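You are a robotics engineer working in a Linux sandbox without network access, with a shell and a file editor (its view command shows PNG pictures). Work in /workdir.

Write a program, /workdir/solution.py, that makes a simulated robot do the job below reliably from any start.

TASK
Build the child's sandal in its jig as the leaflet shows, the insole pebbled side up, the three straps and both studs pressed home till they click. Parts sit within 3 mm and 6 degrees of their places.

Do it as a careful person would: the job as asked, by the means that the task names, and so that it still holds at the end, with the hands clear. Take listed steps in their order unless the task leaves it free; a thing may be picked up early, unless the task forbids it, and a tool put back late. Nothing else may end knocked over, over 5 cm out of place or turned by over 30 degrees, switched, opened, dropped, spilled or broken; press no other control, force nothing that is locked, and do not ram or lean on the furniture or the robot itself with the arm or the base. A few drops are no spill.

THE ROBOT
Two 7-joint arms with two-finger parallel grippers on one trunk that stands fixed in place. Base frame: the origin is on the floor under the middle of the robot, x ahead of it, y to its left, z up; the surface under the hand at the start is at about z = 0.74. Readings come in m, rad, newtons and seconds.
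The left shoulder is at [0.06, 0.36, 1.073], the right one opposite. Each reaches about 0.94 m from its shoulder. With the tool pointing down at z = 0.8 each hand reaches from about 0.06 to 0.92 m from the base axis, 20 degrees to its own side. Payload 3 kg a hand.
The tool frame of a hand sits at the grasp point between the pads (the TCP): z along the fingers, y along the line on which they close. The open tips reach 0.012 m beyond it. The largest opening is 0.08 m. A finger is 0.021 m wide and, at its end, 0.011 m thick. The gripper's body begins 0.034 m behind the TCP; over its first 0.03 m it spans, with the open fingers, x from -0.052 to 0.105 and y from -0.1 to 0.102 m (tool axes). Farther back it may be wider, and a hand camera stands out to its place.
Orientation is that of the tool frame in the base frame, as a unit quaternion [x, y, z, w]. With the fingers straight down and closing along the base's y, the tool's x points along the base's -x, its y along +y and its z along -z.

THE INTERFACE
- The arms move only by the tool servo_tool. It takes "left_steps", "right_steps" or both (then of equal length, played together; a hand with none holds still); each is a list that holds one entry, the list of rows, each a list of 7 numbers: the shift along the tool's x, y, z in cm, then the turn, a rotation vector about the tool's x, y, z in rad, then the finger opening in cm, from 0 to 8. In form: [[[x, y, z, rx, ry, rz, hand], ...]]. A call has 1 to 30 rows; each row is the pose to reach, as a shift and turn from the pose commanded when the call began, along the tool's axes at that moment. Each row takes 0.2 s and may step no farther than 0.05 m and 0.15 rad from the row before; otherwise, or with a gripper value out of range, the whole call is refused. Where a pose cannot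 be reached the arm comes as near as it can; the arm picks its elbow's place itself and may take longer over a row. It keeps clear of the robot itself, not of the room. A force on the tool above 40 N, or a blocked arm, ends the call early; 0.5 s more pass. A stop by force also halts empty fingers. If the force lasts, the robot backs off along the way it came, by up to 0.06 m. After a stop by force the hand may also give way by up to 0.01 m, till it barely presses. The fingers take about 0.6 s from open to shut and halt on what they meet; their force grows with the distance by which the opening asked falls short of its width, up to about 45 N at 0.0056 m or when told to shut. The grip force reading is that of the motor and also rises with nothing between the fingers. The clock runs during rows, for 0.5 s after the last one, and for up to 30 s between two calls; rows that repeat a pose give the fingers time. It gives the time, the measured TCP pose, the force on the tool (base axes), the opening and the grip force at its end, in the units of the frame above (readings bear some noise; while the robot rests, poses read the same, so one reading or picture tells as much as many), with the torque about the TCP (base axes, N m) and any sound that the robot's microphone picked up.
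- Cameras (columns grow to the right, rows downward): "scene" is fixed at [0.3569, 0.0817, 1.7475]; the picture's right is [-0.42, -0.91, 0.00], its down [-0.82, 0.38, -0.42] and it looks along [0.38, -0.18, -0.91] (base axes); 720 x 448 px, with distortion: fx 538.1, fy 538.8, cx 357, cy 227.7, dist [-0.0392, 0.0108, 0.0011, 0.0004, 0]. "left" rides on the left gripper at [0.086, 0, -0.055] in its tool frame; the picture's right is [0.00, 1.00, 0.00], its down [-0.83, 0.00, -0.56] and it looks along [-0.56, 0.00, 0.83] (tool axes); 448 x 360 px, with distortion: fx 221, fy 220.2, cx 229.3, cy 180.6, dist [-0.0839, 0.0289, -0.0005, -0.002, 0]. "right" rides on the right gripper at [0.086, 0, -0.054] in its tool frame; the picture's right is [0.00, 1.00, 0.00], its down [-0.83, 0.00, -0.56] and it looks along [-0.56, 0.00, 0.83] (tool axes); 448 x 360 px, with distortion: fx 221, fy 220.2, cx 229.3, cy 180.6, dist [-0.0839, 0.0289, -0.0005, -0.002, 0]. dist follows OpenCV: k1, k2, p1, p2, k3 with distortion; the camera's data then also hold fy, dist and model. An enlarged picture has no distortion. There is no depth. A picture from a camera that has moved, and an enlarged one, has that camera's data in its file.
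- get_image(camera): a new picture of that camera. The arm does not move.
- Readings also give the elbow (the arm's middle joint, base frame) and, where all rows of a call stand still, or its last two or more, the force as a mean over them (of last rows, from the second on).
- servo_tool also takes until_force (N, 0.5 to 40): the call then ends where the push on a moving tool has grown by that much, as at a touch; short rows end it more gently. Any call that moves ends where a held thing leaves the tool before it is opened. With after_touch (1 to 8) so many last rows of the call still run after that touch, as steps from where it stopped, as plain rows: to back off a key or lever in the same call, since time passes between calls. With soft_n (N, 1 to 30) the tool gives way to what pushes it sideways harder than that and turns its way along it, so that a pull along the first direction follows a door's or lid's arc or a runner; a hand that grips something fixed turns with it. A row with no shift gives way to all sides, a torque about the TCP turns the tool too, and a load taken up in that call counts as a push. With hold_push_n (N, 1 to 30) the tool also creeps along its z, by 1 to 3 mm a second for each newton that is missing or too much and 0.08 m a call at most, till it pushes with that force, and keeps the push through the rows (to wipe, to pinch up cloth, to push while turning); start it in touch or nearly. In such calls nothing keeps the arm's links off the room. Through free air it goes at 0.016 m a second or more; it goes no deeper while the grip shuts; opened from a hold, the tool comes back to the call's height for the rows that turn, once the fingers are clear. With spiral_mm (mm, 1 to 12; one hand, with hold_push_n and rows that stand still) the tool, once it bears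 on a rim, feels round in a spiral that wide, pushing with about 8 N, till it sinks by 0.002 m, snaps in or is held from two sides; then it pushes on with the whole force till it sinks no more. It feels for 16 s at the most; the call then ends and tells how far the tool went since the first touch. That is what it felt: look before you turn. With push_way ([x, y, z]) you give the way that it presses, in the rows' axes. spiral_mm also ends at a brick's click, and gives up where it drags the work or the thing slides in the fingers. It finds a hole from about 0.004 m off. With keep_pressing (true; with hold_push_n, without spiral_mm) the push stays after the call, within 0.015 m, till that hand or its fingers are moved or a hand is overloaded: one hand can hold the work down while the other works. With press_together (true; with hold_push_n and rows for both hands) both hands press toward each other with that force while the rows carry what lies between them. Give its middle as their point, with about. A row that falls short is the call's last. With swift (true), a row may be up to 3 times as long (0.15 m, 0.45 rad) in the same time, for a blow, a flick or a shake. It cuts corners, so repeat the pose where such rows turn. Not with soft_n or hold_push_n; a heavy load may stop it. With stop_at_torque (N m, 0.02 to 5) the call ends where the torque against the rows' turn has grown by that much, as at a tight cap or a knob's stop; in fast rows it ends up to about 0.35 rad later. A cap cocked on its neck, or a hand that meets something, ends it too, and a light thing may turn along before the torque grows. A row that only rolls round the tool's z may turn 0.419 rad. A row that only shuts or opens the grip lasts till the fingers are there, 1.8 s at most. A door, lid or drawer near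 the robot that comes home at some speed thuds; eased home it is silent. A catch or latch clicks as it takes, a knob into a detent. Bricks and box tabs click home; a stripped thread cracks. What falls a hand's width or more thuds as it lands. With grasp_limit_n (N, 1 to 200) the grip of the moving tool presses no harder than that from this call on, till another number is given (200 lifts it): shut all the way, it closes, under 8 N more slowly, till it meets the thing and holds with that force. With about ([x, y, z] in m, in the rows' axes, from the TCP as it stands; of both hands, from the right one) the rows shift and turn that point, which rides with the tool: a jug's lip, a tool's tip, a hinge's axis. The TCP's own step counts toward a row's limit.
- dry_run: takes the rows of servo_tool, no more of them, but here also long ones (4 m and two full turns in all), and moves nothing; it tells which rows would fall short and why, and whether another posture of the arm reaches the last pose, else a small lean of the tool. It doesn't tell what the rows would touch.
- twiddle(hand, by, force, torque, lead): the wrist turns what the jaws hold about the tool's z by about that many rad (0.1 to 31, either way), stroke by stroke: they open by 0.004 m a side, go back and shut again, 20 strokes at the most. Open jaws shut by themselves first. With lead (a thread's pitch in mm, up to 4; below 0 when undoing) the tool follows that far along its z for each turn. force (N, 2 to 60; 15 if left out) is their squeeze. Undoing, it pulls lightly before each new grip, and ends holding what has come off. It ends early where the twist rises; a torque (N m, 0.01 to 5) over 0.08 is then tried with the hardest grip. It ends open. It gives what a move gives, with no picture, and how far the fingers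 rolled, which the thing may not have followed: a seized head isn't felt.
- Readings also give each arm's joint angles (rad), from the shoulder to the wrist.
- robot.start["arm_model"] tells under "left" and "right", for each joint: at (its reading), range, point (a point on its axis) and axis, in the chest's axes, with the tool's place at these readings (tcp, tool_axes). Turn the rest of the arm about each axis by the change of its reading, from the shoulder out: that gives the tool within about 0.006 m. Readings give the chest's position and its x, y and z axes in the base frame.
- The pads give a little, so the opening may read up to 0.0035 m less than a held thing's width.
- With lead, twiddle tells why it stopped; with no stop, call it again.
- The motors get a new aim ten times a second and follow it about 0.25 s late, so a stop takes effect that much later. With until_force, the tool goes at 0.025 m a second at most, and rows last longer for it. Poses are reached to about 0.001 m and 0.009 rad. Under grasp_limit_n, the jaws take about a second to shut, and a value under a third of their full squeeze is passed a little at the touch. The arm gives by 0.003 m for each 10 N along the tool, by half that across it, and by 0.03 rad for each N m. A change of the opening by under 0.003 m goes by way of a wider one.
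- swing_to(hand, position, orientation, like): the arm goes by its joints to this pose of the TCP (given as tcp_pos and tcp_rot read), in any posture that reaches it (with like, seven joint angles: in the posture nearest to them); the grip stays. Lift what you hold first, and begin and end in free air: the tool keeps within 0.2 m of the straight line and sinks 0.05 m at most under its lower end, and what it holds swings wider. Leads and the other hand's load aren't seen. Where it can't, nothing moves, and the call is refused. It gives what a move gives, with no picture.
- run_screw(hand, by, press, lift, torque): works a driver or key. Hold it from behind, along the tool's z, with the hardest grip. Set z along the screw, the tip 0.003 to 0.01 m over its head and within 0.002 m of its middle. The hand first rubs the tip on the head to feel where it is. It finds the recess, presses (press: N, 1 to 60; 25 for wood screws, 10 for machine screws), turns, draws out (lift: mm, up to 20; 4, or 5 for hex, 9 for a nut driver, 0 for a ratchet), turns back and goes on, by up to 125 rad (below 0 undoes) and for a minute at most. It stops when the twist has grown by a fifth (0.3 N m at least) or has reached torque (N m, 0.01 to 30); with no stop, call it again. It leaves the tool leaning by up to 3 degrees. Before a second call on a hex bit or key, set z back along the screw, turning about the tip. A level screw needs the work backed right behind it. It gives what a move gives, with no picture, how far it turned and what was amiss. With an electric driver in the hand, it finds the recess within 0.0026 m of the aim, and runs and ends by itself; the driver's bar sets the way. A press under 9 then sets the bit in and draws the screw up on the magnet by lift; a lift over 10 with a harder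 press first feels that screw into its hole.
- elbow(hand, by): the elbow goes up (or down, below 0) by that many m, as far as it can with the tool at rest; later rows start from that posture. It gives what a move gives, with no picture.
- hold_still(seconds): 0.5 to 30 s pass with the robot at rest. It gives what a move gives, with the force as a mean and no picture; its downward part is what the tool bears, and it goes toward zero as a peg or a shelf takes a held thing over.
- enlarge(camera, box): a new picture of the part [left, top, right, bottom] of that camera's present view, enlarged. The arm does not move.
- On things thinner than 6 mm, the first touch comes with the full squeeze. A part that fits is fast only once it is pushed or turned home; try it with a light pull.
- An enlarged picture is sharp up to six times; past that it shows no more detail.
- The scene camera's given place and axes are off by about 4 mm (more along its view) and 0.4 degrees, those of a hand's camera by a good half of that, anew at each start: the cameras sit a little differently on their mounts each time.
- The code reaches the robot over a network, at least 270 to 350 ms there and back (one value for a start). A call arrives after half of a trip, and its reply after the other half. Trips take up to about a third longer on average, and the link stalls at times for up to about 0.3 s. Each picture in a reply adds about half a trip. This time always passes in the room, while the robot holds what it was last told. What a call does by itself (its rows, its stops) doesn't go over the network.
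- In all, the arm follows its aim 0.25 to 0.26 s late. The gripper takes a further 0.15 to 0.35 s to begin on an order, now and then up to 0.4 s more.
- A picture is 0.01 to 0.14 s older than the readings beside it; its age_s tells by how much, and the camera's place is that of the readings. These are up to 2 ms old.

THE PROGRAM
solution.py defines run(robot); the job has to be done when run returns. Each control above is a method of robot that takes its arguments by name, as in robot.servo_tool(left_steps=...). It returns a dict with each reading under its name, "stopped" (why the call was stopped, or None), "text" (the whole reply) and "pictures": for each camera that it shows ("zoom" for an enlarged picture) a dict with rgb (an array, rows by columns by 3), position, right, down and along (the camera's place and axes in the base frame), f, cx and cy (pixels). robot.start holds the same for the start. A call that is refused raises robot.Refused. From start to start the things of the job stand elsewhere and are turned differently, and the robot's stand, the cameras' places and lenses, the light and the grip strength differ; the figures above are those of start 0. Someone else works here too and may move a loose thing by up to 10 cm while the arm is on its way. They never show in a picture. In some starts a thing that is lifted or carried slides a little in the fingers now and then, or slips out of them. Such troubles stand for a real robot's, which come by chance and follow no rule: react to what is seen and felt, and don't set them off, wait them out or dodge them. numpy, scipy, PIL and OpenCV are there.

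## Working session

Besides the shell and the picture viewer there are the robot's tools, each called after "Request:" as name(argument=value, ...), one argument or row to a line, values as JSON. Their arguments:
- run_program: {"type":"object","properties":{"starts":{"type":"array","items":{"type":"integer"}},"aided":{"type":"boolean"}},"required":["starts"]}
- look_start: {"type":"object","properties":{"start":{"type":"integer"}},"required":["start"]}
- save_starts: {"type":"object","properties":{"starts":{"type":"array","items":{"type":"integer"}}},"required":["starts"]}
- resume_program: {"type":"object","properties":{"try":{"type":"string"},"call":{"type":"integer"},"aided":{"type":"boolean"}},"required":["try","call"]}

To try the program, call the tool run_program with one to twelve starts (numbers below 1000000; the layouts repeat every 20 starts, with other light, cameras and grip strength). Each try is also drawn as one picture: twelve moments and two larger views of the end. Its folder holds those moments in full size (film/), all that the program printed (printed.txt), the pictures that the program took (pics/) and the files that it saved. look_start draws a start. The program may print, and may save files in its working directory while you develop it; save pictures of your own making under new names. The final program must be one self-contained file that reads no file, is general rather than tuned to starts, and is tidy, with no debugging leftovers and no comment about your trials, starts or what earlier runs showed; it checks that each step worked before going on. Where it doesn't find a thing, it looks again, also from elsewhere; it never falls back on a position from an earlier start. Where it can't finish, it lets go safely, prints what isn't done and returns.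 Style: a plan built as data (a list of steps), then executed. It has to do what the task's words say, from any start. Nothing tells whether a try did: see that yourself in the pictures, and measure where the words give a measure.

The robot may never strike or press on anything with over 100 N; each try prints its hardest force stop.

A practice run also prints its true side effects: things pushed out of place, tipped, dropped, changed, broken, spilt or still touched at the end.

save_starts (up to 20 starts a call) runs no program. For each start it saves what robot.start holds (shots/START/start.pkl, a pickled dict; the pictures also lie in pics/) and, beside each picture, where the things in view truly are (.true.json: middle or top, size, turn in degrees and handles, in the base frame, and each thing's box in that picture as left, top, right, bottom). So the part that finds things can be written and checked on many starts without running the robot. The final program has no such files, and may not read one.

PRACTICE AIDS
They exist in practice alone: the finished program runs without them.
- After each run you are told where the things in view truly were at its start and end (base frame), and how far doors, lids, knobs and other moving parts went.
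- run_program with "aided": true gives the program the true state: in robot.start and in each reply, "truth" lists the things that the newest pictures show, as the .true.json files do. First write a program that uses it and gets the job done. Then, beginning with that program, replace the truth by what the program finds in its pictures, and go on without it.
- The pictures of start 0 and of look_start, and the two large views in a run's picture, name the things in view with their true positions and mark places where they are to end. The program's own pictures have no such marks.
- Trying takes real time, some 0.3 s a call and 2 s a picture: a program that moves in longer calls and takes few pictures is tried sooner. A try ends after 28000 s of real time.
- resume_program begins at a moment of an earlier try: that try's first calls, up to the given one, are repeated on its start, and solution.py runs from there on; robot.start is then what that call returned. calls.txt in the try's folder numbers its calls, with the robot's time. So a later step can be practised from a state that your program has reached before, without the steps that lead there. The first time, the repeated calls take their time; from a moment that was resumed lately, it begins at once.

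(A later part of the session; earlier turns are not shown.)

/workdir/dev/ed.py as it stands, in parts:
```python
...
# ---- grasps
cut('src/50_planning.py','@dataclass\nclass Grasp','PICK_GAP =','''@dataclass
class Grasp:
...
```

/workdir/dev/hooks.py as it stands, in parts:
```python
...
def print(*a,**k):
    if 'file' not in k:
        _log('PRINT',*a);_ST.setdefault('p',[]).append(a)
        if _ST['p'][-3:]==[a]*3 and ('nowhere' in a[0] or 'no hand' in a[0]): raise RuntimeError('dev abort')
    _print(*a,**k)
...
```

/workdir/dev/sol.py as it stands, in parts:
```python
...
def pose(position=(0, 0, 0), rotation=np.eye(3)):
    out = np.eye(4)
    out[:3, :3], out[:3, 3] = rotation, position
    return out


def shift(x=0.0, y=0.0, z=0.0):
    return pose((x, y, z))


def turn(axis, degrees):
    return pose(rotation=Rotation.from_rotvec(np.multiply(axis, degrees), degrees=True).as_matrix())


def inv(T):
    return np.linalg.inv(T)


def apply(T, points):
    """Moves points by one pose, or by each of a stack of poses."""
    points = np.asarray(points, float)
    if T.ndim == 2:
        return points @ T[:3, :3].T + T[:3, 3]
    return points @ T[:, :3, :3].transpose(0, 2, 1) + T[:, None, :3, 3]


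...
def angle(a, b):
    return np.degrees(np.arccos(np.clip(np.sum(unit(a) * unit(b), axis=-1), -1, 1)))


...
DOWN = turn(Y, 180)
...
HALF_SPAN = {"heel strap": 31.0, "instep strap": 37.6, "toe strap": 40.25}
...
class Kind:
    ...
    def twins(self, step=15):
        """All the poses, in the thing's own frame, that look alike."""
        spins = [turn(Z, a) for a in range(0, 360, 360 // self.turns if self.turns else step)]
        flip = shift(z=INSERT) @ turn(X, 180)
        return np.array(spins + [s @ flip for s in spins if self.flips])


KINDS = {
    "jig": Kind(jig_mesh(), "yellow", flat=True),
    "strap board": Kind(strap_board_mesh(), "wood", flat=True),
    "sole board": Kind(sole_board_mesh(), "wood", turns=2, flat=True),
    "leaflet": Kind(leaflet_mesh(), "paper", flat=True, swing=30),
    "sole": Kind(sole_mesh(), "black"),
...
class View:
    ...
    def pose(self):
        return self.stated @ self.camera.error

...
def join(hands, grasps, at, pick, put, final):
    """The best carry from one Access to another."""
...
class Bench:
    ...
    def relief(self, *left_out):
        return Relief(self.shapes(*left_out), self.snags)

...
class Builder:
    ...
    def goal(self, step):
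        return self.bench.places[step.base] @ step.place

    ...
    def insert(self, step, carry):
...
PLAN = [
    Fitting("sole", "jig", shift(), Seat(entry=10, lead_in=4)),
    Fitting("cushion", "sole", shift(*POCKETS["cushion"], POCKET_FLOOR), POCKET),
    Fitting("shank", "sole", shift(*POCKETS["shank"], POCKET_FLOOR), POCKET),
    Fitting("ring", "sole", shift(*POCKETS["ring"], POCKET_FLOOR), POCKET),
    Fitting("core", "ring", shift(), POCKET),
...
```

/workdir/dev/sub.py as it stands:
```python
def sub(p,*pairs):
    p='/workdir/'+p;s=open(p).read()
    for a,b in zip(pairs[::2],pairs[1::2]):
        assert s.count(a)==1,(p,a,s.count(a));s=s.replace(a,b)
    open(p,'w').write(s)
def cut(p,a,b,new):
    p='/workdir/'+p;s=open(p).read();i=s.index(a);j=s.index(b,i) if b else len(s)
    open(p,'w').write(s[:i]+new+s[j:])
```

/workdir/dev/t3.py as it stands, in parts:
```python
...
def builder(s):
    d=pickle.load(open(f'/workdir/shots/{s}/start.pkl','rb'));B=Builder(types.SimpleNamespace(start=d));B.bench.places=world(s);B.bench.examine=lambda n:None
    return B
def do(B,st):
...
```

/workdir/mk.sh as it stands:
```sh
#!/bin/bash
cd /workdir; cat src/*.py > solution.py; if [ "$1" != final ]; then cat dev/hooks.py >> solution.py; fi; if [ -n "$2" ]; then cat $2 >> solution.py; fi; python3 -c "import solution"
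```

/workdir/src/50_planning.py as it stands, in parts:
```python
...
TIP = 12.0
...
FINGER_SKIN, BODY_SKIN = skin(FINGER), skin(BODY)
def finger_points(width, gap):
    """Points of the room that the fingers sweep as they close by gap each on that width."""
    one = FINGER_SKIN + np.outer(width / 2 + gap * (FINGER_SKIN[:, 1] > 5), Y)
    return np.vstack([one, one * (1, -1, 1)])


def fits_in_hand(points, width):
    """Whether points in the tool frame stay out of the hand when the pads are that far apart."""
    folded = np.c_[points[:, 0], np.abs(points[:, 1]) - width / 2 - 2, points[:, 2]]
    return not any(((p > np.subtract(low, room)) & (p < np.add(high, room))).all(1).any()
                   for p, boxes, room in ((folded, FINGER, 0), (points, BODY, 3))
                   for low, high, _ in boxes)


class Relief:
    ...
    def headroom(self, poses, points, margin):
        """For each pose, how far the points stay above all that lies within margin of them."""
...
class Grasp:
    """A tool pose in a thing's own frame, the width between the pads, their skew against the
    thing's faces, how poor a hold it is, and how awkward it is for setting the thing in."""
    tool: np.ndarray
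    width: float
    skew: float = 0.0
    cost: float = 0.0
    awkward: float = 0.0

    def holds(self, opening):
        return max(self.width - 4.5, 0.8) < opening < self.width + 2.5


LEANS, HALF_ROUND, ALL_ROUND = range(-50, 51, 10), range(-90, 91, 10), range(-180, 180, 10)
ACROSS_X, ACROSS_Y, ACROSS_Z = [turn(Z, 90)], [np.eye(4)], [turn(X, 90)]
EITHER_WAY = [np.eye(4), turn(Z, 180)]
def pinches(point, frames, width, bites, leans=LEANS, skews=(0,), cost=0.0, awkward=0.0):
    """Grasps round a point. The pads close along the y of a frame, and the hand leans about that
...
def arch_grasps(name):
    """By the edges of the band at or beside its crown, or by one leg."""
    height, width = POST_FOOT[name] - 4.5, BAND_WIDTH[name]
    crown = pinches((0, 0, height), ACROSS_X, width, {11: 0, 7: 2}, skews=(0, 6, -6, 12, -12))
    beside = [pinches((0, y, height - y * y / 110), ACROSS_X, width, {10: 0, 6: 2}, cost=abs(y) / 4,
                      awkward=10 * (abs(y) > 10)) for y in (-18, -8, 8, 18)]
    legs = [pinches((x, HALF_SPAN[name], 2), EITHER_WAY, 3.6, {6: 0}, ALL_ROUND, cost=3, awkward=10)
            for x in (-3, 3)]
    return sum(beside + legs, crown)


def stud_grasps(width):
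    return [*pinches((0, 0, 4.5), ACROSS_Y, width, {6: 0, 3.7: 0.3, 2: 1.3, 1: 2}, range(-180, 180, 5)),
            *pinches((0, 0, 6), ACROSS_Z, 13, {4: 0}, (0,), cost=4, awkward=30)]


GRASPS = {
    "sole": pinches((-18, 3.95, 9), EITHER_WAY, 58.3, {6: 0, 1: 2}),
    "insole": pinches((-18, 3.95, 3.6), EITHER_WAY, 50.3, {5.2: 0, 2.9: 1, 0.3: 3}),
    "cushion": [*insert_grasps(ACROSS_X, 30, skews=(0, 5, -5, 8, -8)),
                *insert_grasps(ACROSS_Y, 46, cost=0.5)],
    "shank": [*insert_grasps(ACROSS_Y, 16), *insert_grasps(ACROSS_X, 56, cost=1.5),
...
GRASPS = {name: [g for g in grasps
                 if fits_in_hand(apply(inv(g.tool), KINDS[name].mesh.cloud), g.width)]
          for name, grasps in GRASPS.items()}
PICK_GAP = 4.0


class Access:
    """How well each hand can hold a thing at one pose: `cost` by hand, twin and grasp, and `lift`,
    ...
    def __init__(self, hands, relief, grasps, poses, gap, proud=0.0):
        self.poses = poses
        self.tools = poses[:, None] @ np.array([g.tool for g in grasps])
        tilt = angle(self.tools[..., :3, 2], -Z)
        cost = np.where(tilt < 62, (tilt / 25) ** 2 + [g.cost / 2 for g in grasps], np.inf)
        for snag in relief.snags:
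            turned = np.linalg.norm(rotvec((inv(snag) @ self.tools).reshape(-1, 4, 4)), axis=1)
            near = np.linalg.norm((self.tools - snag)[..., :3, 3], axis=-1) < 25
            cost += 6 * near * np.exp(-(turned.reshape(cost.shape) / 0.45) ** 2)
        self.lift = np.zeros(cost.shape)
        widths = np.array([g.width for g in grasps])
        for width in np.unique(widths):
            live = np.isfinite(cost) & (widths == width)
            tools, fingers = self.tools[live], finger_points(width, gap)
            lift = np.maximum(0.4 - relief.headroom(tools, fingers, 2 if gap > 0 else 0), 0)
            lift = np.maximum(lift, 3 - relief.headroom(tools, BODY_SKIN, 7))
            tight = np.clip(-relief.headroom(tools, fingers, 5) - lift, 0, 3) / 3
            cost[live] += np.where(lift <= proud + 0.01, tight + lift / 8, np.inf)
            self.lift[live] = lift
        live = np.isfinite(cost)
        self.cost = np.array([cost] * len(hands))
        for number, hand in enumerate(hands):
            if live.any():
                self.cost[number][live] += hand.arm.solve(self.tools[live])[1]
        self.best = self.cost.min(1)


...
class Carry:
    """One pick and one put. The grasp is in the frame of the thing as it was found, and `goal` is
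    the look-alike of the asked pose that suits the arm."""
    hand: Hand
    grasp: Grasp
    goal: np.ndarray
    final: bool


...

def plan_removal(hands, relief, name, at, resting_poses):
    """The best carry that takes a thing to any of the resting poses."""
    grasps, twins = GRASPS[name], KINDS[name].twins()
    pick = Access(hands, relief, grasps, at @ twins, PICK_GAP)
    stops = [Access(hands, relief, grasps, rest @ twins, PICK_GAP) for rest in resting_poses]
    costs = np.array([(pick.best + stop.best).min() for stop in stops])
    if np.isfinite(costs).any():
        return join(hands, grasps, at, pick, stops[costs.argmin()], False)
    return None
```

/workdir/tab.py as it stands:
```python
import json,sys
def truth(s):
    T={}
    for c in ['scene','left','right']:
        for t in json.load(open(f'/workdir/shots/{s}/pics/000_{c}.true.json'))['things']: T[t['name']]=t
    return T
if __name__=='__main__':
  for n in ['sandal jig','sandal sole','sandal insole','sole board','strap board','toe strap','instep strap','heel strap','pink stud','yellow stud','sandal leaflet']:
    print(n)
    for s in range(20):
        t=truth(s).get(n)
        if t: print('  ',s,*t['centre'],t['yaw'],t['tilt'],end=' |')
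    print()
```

View /workdir/pics/m.png

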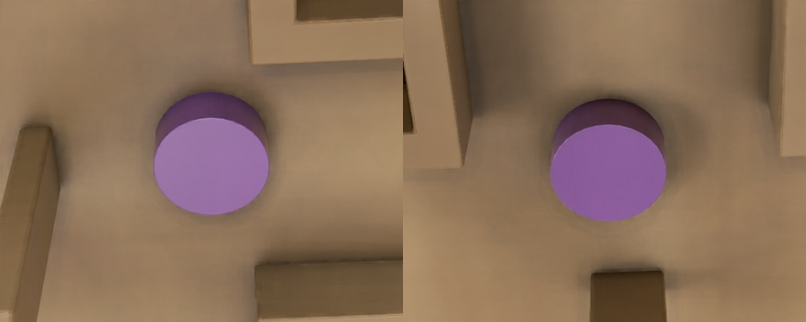

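View /workdir/runs/021_start7/film.png

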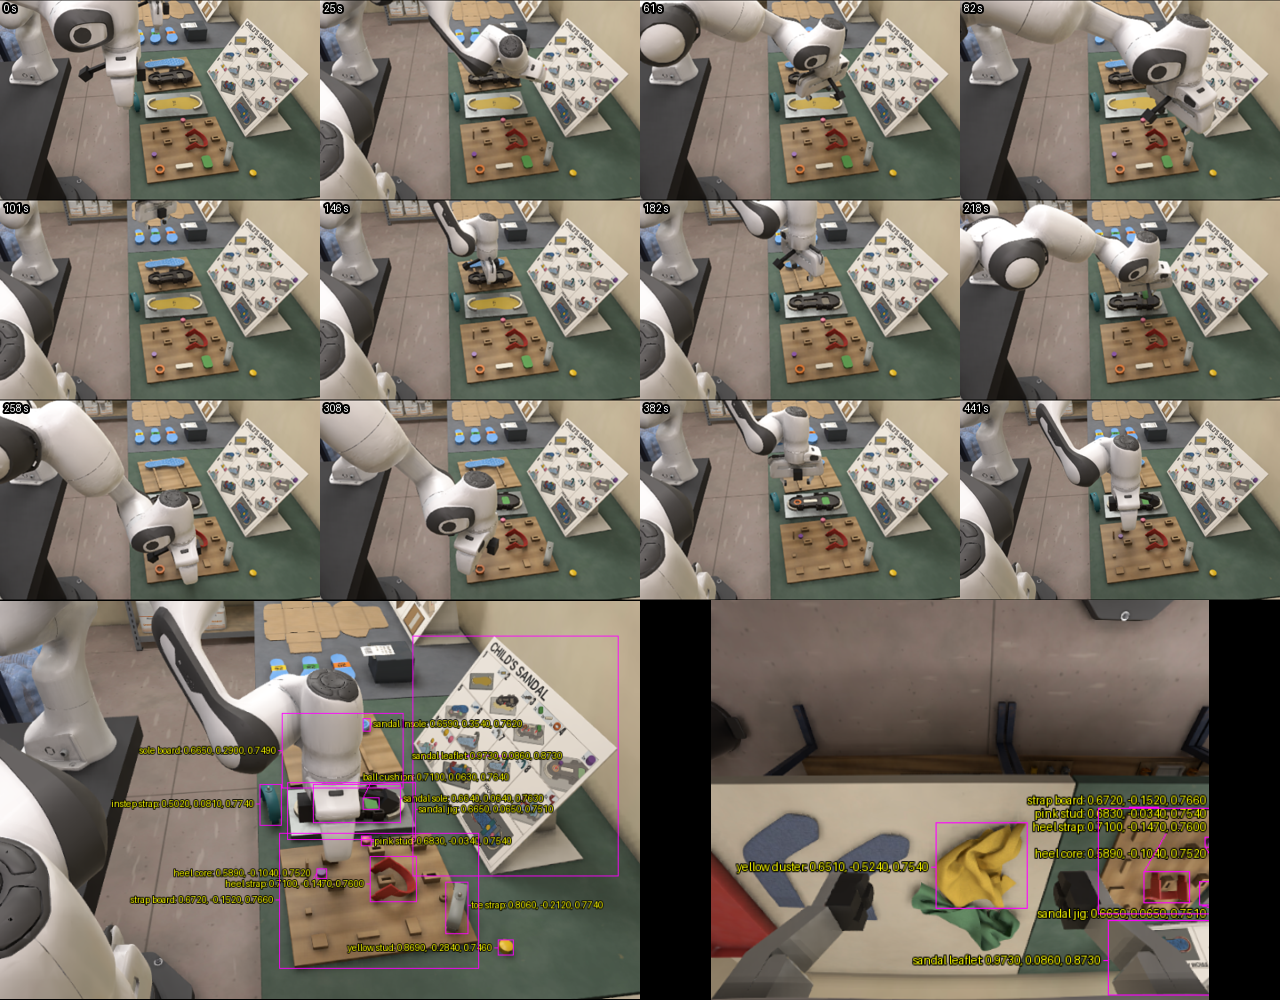

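```bash
cd /workdir && cat dev/load.py && grep -h -E 'left the tool|slipped' runs/0{15,16,17,18,19,20,21}*/dev.txt | grep PRINT | cut -c1-110 | sort | uniq | head -30
cat > dev/mc.py <<'E'
"""Monte Carlo of drops: makes drops.pkl"""
from t3 import *
def settle(name,at,rel,rng):
    m=KINDS[name].mesh;P=np.vstack([m.points,m.cloud[:500]])-m.cloud.mean(0);H=rel.maps[0]
    def height(R,xy):
        p=P@R.T;c=(p[:,:2]+xy-rel.CORNER+.5).astype(int);return (H[c[:,0],c[:,1]]-p[:,2]).max()
    R=at[:3,:3];xy=apply(at,m.cloud.mean(0))[:2];h=height(R,xy)
    for k in range(1500):
        s=rng.choice([.3,1,3])*(1 if k<1200 else .3)
        w=rng.normal(size=3)*s*.04*(1,1,.3);R2=Rotation.from_rotvec(w).as_matrix()@R;xy2=xy+rng.normal(size=2)*s*.6
        h2=height(R2,xy2)
        if h2<h-.02*np.linalg.norm(xy2-xy): R,xy,h=R2,xy2,h2
    return pose(np.r_[xy,h],R)@pose(-m.cloud.mean(0))
if __name__=='__main__':
  rng=np.random.default_rng(1);out=[]
  for s in range(20):
    B=builder(s);b=B.bench
    for st in PLAN:
        if not isinstance(st,Fitting): continue
        n=st.part;rel=b.relief(n);src=b.places[n];goal=B.goal(st);c=KINDS[n].mesh.centre
        for k in range(3 if n in('core','pink stud','yellow stud','shank','ring') else 2):
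            t=rng.random();p=(1-t)*apply(src,c)+t*apply(goal,c)+rng.normal(size=3)*12
            tum=Rotation.from_rotvec(rng.normal(size=3)*(.1 if n in('sole','insole') else rng.choice([.2,.8]))).as_matrix()
            at=pose(p,tum@(src if t<.5 else goal)[:3,:3])@pose(-c)
            out.append((s,n,{**b.places,n:settle(n,at,rel,rng)},list(B.done)))
        b.places[n]=goal;B.done[n]=st
  pickle.dump(out,open('drops.pkl','wb'))
E
cat > dev/mc2.py <<'E'
from t3 import *
D=pickle.load(open('drops.pkl','rb'));part=int(sys.argv[1]);Bs={};S={st.part:st for st in PLAN if isinstance(st,Fitting)};res={}
only=pickle.load(open('bad.pkl','rb')) if len(sys.argv)>2 else None
for i,(s,n,pl,done) in enumerate(D):
    if only is not None and i not in only or (i if only is None else only.index(i))%2!=part: continue
    B=Bs.setdefault(s,None) or builder(s);Bs[s]=B;B.bench.places=dict(pl);B.done={k:S[k] for k in done}
    t=time.time();r=do(B,S[n]);res[i]=r
    if 'FAIL' in r:
        j=pl['jig'];print(i,s,r,np.round(apply(inv(j)@pl[n],KINDS[n].mesh.centre)),'t%.0f'%angle(pl[n][:3,2],Z),'%.0fs'%(time.time()-t),flush=True)
pickle.dump(res,open(f'res{part}.pkl','wb'))
E
export OMP_NUM_THREADS=1 OPENBLAS_NUM_THREADS=1; ./mk.sh; cd dev; time python mc.py; (timeout 1500 python mc2.py 0 > mc0.txt 2>&1 &  timeout 1500 python mc2.py 1 > mc1.txt 2>&1; wait); cat mc0.txt mc1.txt | sort -k3,3 | cut -c1-110
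```

```text
import glob,sys,pickle,time,types
sys.path.insert(0,'/workdir')
from mont import mont
from tab import truth
src=''.join(open(f).read() for f in sorted(glob.glob('/workdir/src/*.py')))
open('/workdir/dev/sol.py','w').write(src)
from sol import *
NAMES={'jig':'sandal jig','sole':'sandal sole','insole':'sandal insole','cushion':'ball cushion','ring':'heel ring','core':'heel core'}
def toolof(s,h): return pose(1000*np.array(s[h+'_tcp_pos']),Rotation.from_quat(s[h+'_tcp_rot']).as_matrix())
def startviews(s):
    d=pickle.load(open(f'/workdir/shots/{s}/start.pkl','rb'));cams={};vs=[]
    for h in HANDS:
        cams[h]=Camera(d['pictures'][h],toolof(d,h),80);vs.append(View(cams[h],d['pictures'][h],toolof(d,h),80))
    return d,cams,vs
def draw(v,items,sc=1,gamma=.8):
    im=cv2.resize((255*(v.rgb[:,:,::-1]/255.)**gamma).astype(np.uint8),None,fx=sc,fy=sc,interpolation=cv2.INTER_CUBIC)
    for mesh,at in items:
        p=mesh.contours(apply(inv(at),v.eye),max(.3,3*abs(pixel_size(v,apply(at,mesh.centre)))/sc))[0]
        for u in (v.project(apply(at,p))+.5)*sc-.5:
            if np.abs(u).max()<5000: cv2.circle(im,tuple(np.round(u*8).astype(int).tolist()),5,(0,255,0),-1,cv2.LINE_AA,3)
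    return im
def desc(name,at):
    m=KINDS[name].mesh;return f'{np.round(apply(at,m.centre),1)} yaw {np.degrees(np.arctan2(at[1,0],at[0,0])):.1f} tilt {angle(at[:3,2],Z):.1f}'
[102 209s] PRINT cushion: the right hand was stopped (stopped in row 2 (right hand): the held thing left the t
[106 228s] PRINT cushion: the right hand was stopped (stopped (right hand): the held thing left the tool; the 
[141 311s] PRINT shank: the right hand was stopped (stopped in row 3 (right hand): the held thing left the too
[194 378s] PRINT core: the left hand was stopped (stopped (left hand): the held thing left the tool; the comma
[222 508s] PRINT core: the left hand was stopped (stopped (left hand): the held thing left the tool; the comma
[225 434s] PRINT core: the left hand was stopped (stopped (left hand): the held thing left the tool; the comma
[237 487s] PRINT core: the left hand was stopped (stopped (left hand): the held thing left the tool; the comma
[292 574s] PRINT insole: the left hand was stopped (stopped in row 3 (left hand): the held thing left the tool
[295 652s] PRINT insole: the left hand was stopped (stopped in row 3 (left hand): the held thing left the tool
[469 1001s] PRINT yellow stud: the right hand was stopped (stopped (right hand): the held thing left the tool;
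[66 161s] PRINT sole: the left hand was stopped (stopped (left hand): the held thing left the tool; the comman
Still running in the background as job /tmp/bash_jobs.1000/69cc323395e7 (pid 5901).
real	2m29.574s
user	2m21.990s
sys	0m0.590s
```

```bash
cd /workdir/dev; cat mc0.txt mc1.txt | sort -k3,3 | cut -c1-110; pgrep -fa mc2
```

```text
119 4 core !!FAIL [-65. -82.  -8.] t0 2s
120 4 core !!FAIL [ -84. -124.    0.] t0 2s
227 8 core !!FAIL [-89.  -4.  20.] t0 3s
280 10 core !!FAIL [ -80. -139.    4.] t90 2s
281 10 core !!FAIL [ -75. -119.    0.] t0 2s
390 14 core !!FAIL [-84. -81.  -8.] t0 2s
498 18 core !!FAIL [-82. -78.  -8.] t0 2s
91 3 core !!FAIL [-77. -44.   4.] t0 2s
110 4 cushi !!FAIL [  67. -146.    0.] t0 1s
111 4 cushi !!FAIL [ 56. -10.  20.] t0 1s
164 6 cushi !!FAIL [  38. -165.   14.] t130 1s
165 6 cushi !!FAIL [  26. -267.   11.] t90 2s
2 0 cushi !!FAIL [ 29. -57.  15.] t38 12s
218 8 cushi !!FAIL [62. -6. 20.] t0 1s
3 0 cushi !!FAIL [ 32. -93.  -0.] t19 11s
56 2 cushi !!FAIL [  42. -176.    0.] t0 2s
155 5 heel  !!FAIL [ -44. -109.   26.] t106 0s
235 8 heel  !!FAIL [ 314. -244.   -0.] t45 0s
343 12 heel  !!FAIL [ -98. -385.   12.] t169 6s
121 4 insol !!FAIL [40. 86.  6.] t5 0s
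148 5 insol !!FAIL [-21.  62.  13.] t33 0s
229 8 insol !!FAIL [-10.  62.  13.] t38 0s
283 10 insol !!FAIL [-2. 54. 14.] t34 0s
338 12 insol !!FAIL [26. 89.  6.] t6 0s
365 13 insol !!FAIL [10. 80.  6.] t5 0s
472 17 insol !!FAIL [-15.  73.  13.] t26 0s
125 4 inste !!FAIL [  31. -175.   15.] t70 17s
126 4 inste !!FAIL [  25. -134.    8.] t90 21s
152 5 inste !!FAIL [ 158. -226.    5.] t90 1s
17 0 inste !!FAIL [-26. -17.  28.] t75 32s
179 6 inste !!FAIL [  32. -197.   14.] t68 18s
18 0 inste !!FAIL [  80. -169.   12.] t96 38s
206 7 inste !!FAIL [-59.  29.  27.] t78 22s
233 8 inste !!FAIL [  7. -69.  15.] t116 19s
234 8 inste !!FAIL [ -1. -69.  13.] t114 19s
260 9 inste !!FAIL [  6. -66.  12.] t104 1s
261 9 inste !!FAIL [ 5. 27. 27.] t77 19s
287 10 inste !!FAIL [ -8. -10.  35.] t90 16s
288 10 inste !!FAIL [ 101. -167.   15.] t99 16s
314 11 inste !!FAIL [ 15. -67.  15.] t103 26s
315 11 inste !!FAIL [   2. -182.   17.] t90 23s
341 12 inste !!FAIL [  82. -376.    0.] t90 20s
342 12 inste !!FAIL [  21. -107.    6.] t84 1s
368 13 inste !!FAIL [ 24. -35.  38.] t43 22s
369 13 inste !!FAIL [ 102. -180.   28.] t144 17s
395 14 inste !!FAIL [ 13. -68.  17.] t110 17s
396 14 inste !!FAIL [ 100. -139.    8.] t90 1s
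422 15 inste !!FAIL [ -62. -349.    6.] t84 17s
423 15 inste !!FAIL [  -8. -133.   14.] t68 22s
44 1 inste !!FAIL [ -3. -57.  20.] t67 34s
450 16 inste !!FAIL [ 44. -80.  10.] t95 20s
504 18 inste !!FAIL [  5. -71.  31.] t55 4s
71 2 inste !!FAIL [ -59. -391.    0.] t90 23s
72 2 inste !!FAIL [-18. -85.  11.] t87 2s
98 3 inste !!FAIL [ 216. -238.    0.] t90 16s
99 3 inste !!FAIL [ 125. -144.    8.] t90 18s
157 5 pink  !!FAIL [ 48. -58.   6.] t0 4s
158 5 pink  !!FAIL [ 32. -50.   9.] t90 3s
184 6 pink  !!FAIL [111. -86.  -6.] t0 3s
211 7 pink  !!FAIL [ 41. -79.  -2.] t26 3s
212 7 pink  !!FAIL [ 57. -59.   6.] t0 3s
22 0 pink  !!FAIL [ 136. -205.    2.] t0 5s
23 0 pink  !!FAIL [77. -9. 29.] t0 6s
237 8 pink  !!FAIL [ 53. -79.  -6.] t0 3s
265 9 pink  !!FAIL [ 26. -52.   6.] t0 3s
292 10 pink  !!FAIL [ 45. -80.  -6.] t0 3s
320 11 pink  !!FAIL [ 34. -35.  32.] t96 3s
345 12 pink  !!FAIL [ 22. -53.   6.] t0 3s
372 13 pink  !!FAIL [ 46. -81.  -6.] t0 3s
373 13 pink  !!FAIL [ 44. -83.  -6.] t0 3s
454 16 pink  !!FAIL [ 161. -267.   -3.] t90 4s
482 17 pink  !!FAIL [ 41. -59.   6.] t0 3s
49 1 pink  !!FAIL [35.  6. 32.] t90 6s
50 1 pink  !!FAIL [  4. -52.   9.] t90 4s
75 2 pink  !!FAIL [ 42. -82.  -6.] t0 5s
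76 2 pink  !!FAIL [ 53. -55.   9.] t90 5s
77 2 pink  !!FAIL [  44. -227.    5.] t90 5s
142 5 ring !!FAIL [-81.  -3.  20.] t0 2s
197 7 ring !!FAIL [-78.  -4.  20.] t0 2s
277 10 ring !!FAIL [ -82. -122.    0.] t0 2s
278 10 ring !!FAIL [-90. -85.  -1.] t29 1s
36 1 ring !!FAIL [ -80. -173.    0.] t0 3s
166 6 shank !!FAIL [-36. -48.   4.] t0 1s
195 7 shank !!FAIL [  -7. -105.    0.] t0 11s
274 10 shank !!FAIL [-18. -51.   4.] t0 1s
302 11 shank !!FAIL [-15. -83.  -4.] t90 1s
328 12 shank !!FAIL [-20. -79.  -8.] t0 1s
383 14 shank !!FAIL [ -15. -192.    0.] t0 1s
384 14 shank !!FAIL [-43. -82.  -8.] t0 1s
436 16 shank !!FAIL [ -14. -170.    0.] t0 1s
490 18 shank !!FAIL [-37. -51.   4.] t0 0s
492 18 shank !!FAIL [ -14. -234.    0.] t0 1s
5 0 shank !!FAIL [ -25. -173.    0.] t0 21s
59 2 shank !!FAIL [ -39. -285.    0.] t0 1s
86 3 shank !!FAIL [-21. -41.  15.] t25 1s
0 0 sole !!FAIL [-19.  92.  10.] t3 1s
1 0 sole !!FAIL [-13.  74.  11.] t4 1s
378 14 sole !!FAIL [-8. 67. 14.] t7 0s
123 4 toe s !!FAIL [ 242. -279.   -1.] t90 18s
124 4 toe s !!FAIL [ 237. -291.   -1.] t90 17s
15 0 toe s !!FAIL [ 13. -60.  20.] t62 31s
150 5 toe s !!FAIL [100.  27.  16.] t103 17s
151 5 toe s !!FAIL [ 203. -250.   -1.] t90 1s
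177 6 toe s !!FAIL [ 66. -61.  20.] t87 16s
178 6 toe s !!FAIL [34. 18. 33.] t90 18s
204 7 toe s !!FAIL [  80. -138.   14.] t90 21s
205 7 toe s !!FAIL [ 85. -87.   9.] t91 20s
231 8 toe s !!FAIL [  -5. -185.   15.] t118 17s
232 8 toe s !!FAIL [ -21. -315.    8.] t69 18s
258 9 toe s !!FAIL [ 39. -72.   9.] t110 17s
259 9 toe s !!FAIL [ 52. -37.  24.] t76 16s
285 10 toe s !!FAIL [ 157. -300.    5.] t100 15s
312 11 toe s !!FAIL [  76. -114.    4.] t80 6s
313 11 toe s !!FAIL [ 90. -89.  13.] t67 1s
339 12 toe s !!FAIL [ 28. -34.  26.] t71 20s
367 13 toe s !!FAIL [119. -86.   9.] t91 15s
393 14 toe s !!FAIL [  8. -29.  25.] t73 16s
394 14 toe s !!FAIL [ 63. -51.  19.] t76 16s
42 1 toe s !!FAIL [ 30. -85.   9.] t95 29s
420 15 toe s !!FAIL [ 175. -208.    7.] t103 16s
421 15 toe s !!FAIL [111. -66.  15.] t89 21s
448 16 toe s !!FAIL [ -51. -115.   10.] t61 5s
69 2 toe s !!FAIL [ 61. -65.  15.] t43 22s
70 2 toe s !!FAIL [-114. -234.    7.] t90 22s
96 3 toe s !!FAIL [  56. -120.    7.] t90 17s
134 4 yello !!FAIL [-18. -46.   6.] t0 2s
159 5 yello !!FAIL [113. -48.   6.] t172 13s
186 6 yello !!FAIL [-22. -40.   6.] t0 2s
187 6 yello !!FAIL [ -5. -48.  11.] t90 1s
213 7 yello !!FAIL [ 57. -79.   0.] t41 2s
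214 7 yello !!FAIL [ 36. -50.  11.] t90 2s
24 0 yello !!FAIL [-19. -40.   6.] t0 3s
242 8 yello !!FAIL [  3. -81.  -6.] t172 2s
25 0 yello !!FAIL [ -0. -83.  -6.] t0 3s
26 0 yello !!FAIL [-13. -82.  -6.] t0 3s
269 9 yello !!FAIL [ 18. -49.  11.] t90 1s
295 10 yello !!FAIL [ 36. -17.  34.] t90 2s
321 11 yello !!FAIL [ 34. -56.   6.] t0 2s
349 12 yello !!FAIL [ 33. -24.  34.] t90 2s
350 12 yello !!FAIL [ 30. -56.   6.] t0 2s
376 13 yello !!FAIL [-12. -47.   6.] t0 2s
377 13 yello !!FAIL [-11.  16.  34.] t90 1s
404 14 yello !!FAIL [  0. -82.  -6.] t0 1s
429 15 yello !!FAIL [-23. -43.   6.] t0 2s
430 15 yello !!FAIL [ 16. -80.  -1.] t30 2s
53 1 yello !!FAIL [ 74. -83.  -6.] t0 3s
5919 timeout 1500 python mc2.py 0
5920 timeout 1500 python mc2.py 1
```

```bash
cd /workdir; pkill -f mc2.py; python - <<'E'
import glob,re,numpy as np
for d in sorted(glob.glob('runs/0*/dev.txt')):
    if int(d[5:8])<12: continue
    cur=None;out=[];n=0
    for l in open(d):
        m=re.search(r'\] picked (.*) [\d.]+$',l)
        if m: cur=m[1];n+=1
        m=re.search(r'load shift (\[.*?\]) rot (\[.*?\])',l)
        if m:
            s,r=np.array(eval(m[1])),np.array(eval(m[2]))
            if np.linalg.norm(s)>2.2 or np.linalg.norm(r)>2.5: out.append(f'{cur} {s} r{np.linalg.norm(r):.0f}')
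        if 'PRINT' in l and ('left the tool' in l or 'slipped' in l): out.append(f'{cur} OUT'+(' lift' if 'in row' in l else ' swing'))
    if n>2 or out: print(d[5:-8],n,' | '.join(out))
E
```

```text
012_start2 5 
013_start2 3 
014_start2 12 core [-3.2 -0.   0.7] r2 | core [-0.3  0.   0.9] r6
014_start3 3 
015_start11 5 
015_start12 13 cushion OUT swing | core OUT swing | instep strap [-1.  -0.6  5.5] r1 | heel strap [ 0.4 -0.1  3.4] r5
015_start3 5 core [-3.2 -2.6  1.1] r53
015_start4 4 
015_start6 5 core OUT swing
015_start9 11 
017_start0 9 instep strap [-0.3  1.  -1.6] r4
017_start11 11 core [-0.1  0.1 -1.3] r5
017_start17 11 
017_start18 12 shank [ 0.1  0.  -0.9] r6 | core [-0.1  0.3 -1.2] r5
017_start3 7 ring [-0.1  0.  -1.2] r5 | insole [-0.6 -0.3 -2.5] r1
017_start4 11 toe strap [-0.3 -0.7 -0.2] r8 | toe strap [ 1.1  0.1 -0.4] r4 | yellow stud [0.1 0.6 2.4] r0
017_start5 11 
017_start6 12 cushion OUT lift | ring [-0.1 -0.8 -1.8] r8 | insole OUT lift
021_start0 12 instep strap [-0.3  0.  -0.2] r3 | cushion [ 3.1 -0.1  5.3] r0 | cushion [0.2 0.2 0.4] r10
021_start1 11 
021_start10 14 sole OUT swing | ring [-0.   0.2  0.1] r4 | yellow stud [-0.3  0.3  1.8] r3
021_start11 13 core OUT swing | core [-0.3 -0.6 -2.1] r7 | insole OUT lift | yellow stud OUT swing
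021_start13 12 ring [-0.1 -1.1 -1.2] r7 | core [-0.2  0.6 -1.3] r6 | toe strap [-0.4 -1.2 -0.4] r4
021_start14 11 
021_start3 11 
021_start6 12 insole [ 1.  -0.4  1.5] r6 | insole [ 0.3  1.  -2.9] r1
021_start7 5 cushion [-0.3  0.5 -1.2] r3 | core OUT swing
021_start8 13 shank OUT lift
```

```bash
cd /workdir/dev; cat sub.py; cat mc0.txt mc1.txt | awk '{print $1}' | python -c "
import sys,pickle
b=sorted(int(x) for x in sys.stdin);pickle.dump(b,open('bad.pkl','wb'));print(len(b),b[-5:])
D=pickle.load(open('drops.pkl','rb'));print(len(D))"
cd /workdir; python - <<'E'
import sys;sys.path.insert(0,'dev')
from sub import *
P='src/50_planning.py'
sub(P,'''    thing's faces, how poor a hold it is, and how awkward it is for setting the thing in."""
    tool: np.ndarray
    width: float
    skew: float = 0.0
    cost: float = 0.0
    awkward: float = 0.0

    def holds(self, opening):
        return max(self.width - 4.5, 0.8) < opening < self.width + 2.5
''','''    thing's faces, how poor a hold it is, how awkward it is for setting the thing in, and how
    much the width may change as the thing turns between the pads."""
    tool: np.ndarray
    width: float
    skew: float = 0.0
    cost: float = 0.0
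    awkward: float = 0.0
    slack: float = 0.0

    def holds(self, opening):
        return max(self.width - 4.5 - self.slack, 0.8) < opening < self.width + 2.5 + self.slack
''')
sub(P,'''    legs = [pinches((x, HALF_SPAN[name], 2), EITHER_WAY, 3.6, {6: 0}, ALL_ROUND, cost=3, awkward=10)
            for x in (-3, 3)]
''','''    legs = [pinches((x, HALF_SPAN[name], z), EITHER_WAY, 3.6, {6: 0, 3: 1}, FINELY_ROUND, cost=3, awkward=10)
            for x in (-3, 3) for z in (2, -3)]
''')
sub(P,'''LEANS, HALF_ROUND, ALL_ROUND = range(-50, 51, 10), range(-90, 91, 10), range(-180, 180, 10)
''','''LEANS, HALF_ROUND = range(-50, 51, 10), range(-90, 91, 10)
ALL_ROUND, FINELY_ROUND = range(-180, 180, 10), range(-180, 180, 5)
''','range(-180, 180, 5)),\n            *pinches((0, 0, 6)','FINELY_ROUND),\n            *pinches((0, 0, 6)')
sub(P,'''PICK_GAP = 4.0

''','''PICK_GAP, TIGHT_GAPS = 4.0, (4.0, 2.0, 1.2)


def rough_grasps(name, at):
    """Grasps good enough to lift a thing out of a tight spot: wherever pads that come from above
    would meet it on two opposite sides."""
    mesh, grasps = KINDS[name].mesh, []
    for yaw, lean, skew in itertools.product(range(0, 180, 10), range(-45, 46, 15), (0, 15, -15)):
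        frame = pose(apply(at, mesh.centre)) @ turn(Z, yaw) @ DOWN @ turn(Y, lean) @ turn(X, skew)
        frame = inv(at) @ frame
        cloud = apply(inv(frame), mesh.cloud)
        for x in np.linspace(-1, 1, 9) * min(0.45 * np.ptp(cloud[:, 0]), 50):
            strip = cloud[np.abs(cloud[:, 0] - x) < 9]
            low, high = strip[:, 1].min(initial=99), strip[:, 1].max(initial=-99)
            inner = strip[np.abs(strip[:, 0] - x) < 7]
            sides = [inner[np.abs(inner[:, 1] - y) < 0.6] for y in (low, high)]
            if high - low > 76 or not all(map(len, sides)):
                continue
            first, second = (np.array([side[:, 0].mean(), side[:, 2].min()]) for side in sides)
            askew = np.linalg.norm(first - second) / (high - low)
            for bite, cost in ((6.5, 0), (4, 1), (2, 3)) if askew < 0.6 else ():
                tool = shift(x, (low + high) / 2, max(first[1], second[1]) + bite - TIP)
                if fits_in_hand(cloud[:600] - tool[:3, 3], high - low):
                    cost += 6 * askew + (abs(first[0] - x) + abs(second[0] - x)) / 5 + abs(x) / 12
                    grasps += [Grasp(frame @ tool @ spin, np.ceil(high - low), cost=cost, slack=5)
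                               for spin in EITHER_WAY]
    return grasps

''')
cut(P,'''        for width in np.unique(widths):''','''        live = np.isfinite(cost)
        self.cost''','''        margin = max(0, int(gap / 2))
        for width in np.unique(widths):
            live, fingers = np.isfinite(cost) & (widths == width), finger_points(width, gap)
            self.lift[live] = np.maximum(0.4 - relief.headroom(self.tools[live], fingers, margin), 0)
            live &= self.lift <= proud + 0.01
            tight = -relief.headroom(self.tools[live], fingers, 5) - self.lift[live]
            cost[live] += np.clip(tight, 0, 3) / 3
        live = np.isfinite(cost) & (self.lift <= proud + 0.01)
        body = relief.headroom(self.tools[live], BODY_SKIN, 3 if 0 < gap < PICK_GAP else 7)
        self.lift[live] = np.maximum(self.lift[live], (1.5 if 0 < gap < PICK_GAP else 3) - body)
        cost += np.where(self.lift <= proud + 0.01, self.lift / 8, np.inf)
''')
sub(P,'''    the look-alike of the asked pose that suits the arm."""
    hand: Hand
    grasp: Grasp
    goal: np.ndarray
    final: bool
''','''    the look-alike of the asked pose that suits the arm. The fingers open by `gap` on each side."""
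    hand: Hand
    grasp: Grasp
    goal: np.ndarray
    final: bool
    gap: float = PICK_GAP
''')
cut(P,'def plan_removal(','ZZZ','') if 0 else None
s=open(P).read();s=s[:s.index('def plan_removal(')]+'''def plan_removal(hands, relief, name, at, spots):
    """The best carry that takes a thing, turned about the vertical only, to any of the spots."""
    kind = KINDS[name]
    grasps = [replace(grasp, tool=twin @ grasp.tool, cost=grasp.cost - 2)
              for twin in kind.twins(step=30) for grasp in GRASPS[name]] + rough_grasps(name, at)
    rests = rest_at(kind, spots, [pose(rotation=at[:3, :3])])
    for gap in TIGHT_GAPS if rests else ():
        costs = Access(hands, relief, grasps, at[None], gap).best.min(0)
        best = [grasps[k] for k in np.argsort(costs)[:40] if np.isfinite(costs[k])]
        if best:
            pick = Access(hands, relief, best, at[None], gap)
            put = Access(hands, relief, best, np.array(rests), PICK_GAP, proud=8)
            if np.isfinite((pick.best + put.best).min()):
                return replace(join(hands, best, at, pick, put, False), gap=gap)
    return None


def rest_at(kind, spots, attitudes):
    """Poses in which a thing stands on one of the spots in one of the attitudes, facing any way."""
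    poses = []
    for spot, attitude in itertools.product(spots, attitudes):
        swing = 360 if attitude[2, 2] < 1 else 360 // kind.turns if kind.turns else 1
        for yaw in range(0, swing, 45):
            at = turn(Z, yaw) @ attitude @ pose(-kind.mesh.centre)
            poses.append(pose(spot - apply(at, kind.mesh.points)[:, 2].min() * Z) @ at)
    return poses
'''
open(P,'w').write(s)
E
grep -n "" src/50_planning.py | sed -n 178,222p
```

```text
def sub(p,*pairs):
    p='/workdir/'+p;s=open(p).read()
    for a,b in zip(pairs[::2],pairs[1::2]):
        assert s.count(a)==1,(p,a,s.count(a));s=s.replace(a,b)
    open(p,'w').write(s)
def cut(p,a,b,new):
    p='/workdir/'+p;s=open(p).read();i=s.index(a);j=s.index(b,i) if b else len(s)
    open(p,'w').write(s[:i]+new+s[j:])
151 [498, 504, 508, 510, 520]
540
178:                if fits_in_hand(cloud[:600] - tool[:3, 3], high - low):
179:                    cost += 6 * askew + (abs(first[0] - x) + abs(second[0] - x)) / 5 + abs(x) / 12
180:                    grasps += [Grasp(frame @ tool @ spin, np.ceil(high - low), cost=cost, slack=5)
181:                               for spin in EITHER_WAY]
182:    return grasps
183:
184:
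185:class Access:
186:    """How well each hand can hold a thing at one pose: `cost` by hand, twin and grasp, and `lift`,
187:    how far above that pose the fingers must let go. More lift than `proud` rules a grasp out."""
188:
189:    def __init__(self, hands, relief, grasps, poses, gap, proud=0.0):
190:        self.poses = poses
191:        self.tools = poses[:, None] @ np.array([g.tool for g in grasps])
192:        tilt = angle(self.tools[..., :3, 2], -Z)
193:        cost = np.where(tilt < 62, (tilt / 25) ** 2 + [g.cost / 2 for g in grasps], np.inf)
194:        for snag in relief.snags:
195:            turned = np.linalg.norm(rotvec((inv(snag) @ self.tools).reshape(-1, 4, 4)), axis=1)
196:            near = np.linalg.norm((self.tools - snag)[..., :3, 3], axis=-1) < 25
197:            cost += 6 * near * np.exp(-(turned.reshape(cost.shape) / 0.45) ** 2)
198:        self.lift = np.zeros(cost.shape)
199:        widths = np.array([g.width for g in grasps])
200:        margin = max(0, int(gap / 2))
201:        for width in np.unique(widths):
202:            live, fingers = np.isfinite(cost) & (widths == width), finger_points(width, gap)
203:            self.lift[live] = np.maximum(0.4 - relief.headroom(self.tools[live], fingers, margin), 0)
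204:            live &= self.lift <= proud + 0.01
205:            tight = -relief.headroom(self.tools[live], fingers, 5) - self.lift[live]
206:            cost[live] += np.clip(tight, 0, 3) / 3
207:        live = np.isfinite(cost) & (self.lift <= proud + 0.01)
208:        body = relief.headroom(self.tools[live], BODY_SKIN, 3 if 0 < gap < PICK_GAP else 7)
209:        self.lift[live] = np.maximum(self.lift[live], (1.5 if 0 < gap < PICK_GAP else 3) - body)
210:        cost += np.where(self.lift <= proud + 0.01, self.lift / 8, np.inf)
211:        live = np.isfinite(cost)
212:        self.cost = np.array([cost] * len(hands))
213:        for number, hand in enumerate(hands):
214:            if live.any():
215:                self.cost[number][live] += hand.arm.solve(self.tools[live])[1]
216:        self.best = self.cost.min(1)
217:
218:
219:@dataclass
220:class Carry:
221:    """One pick and one put. The grasp is in the frame of the thing as it was found, and `goal` is
222:    the look-alike of the asked pose that suits the arm. The fingers open by `gap` on each side."""
```

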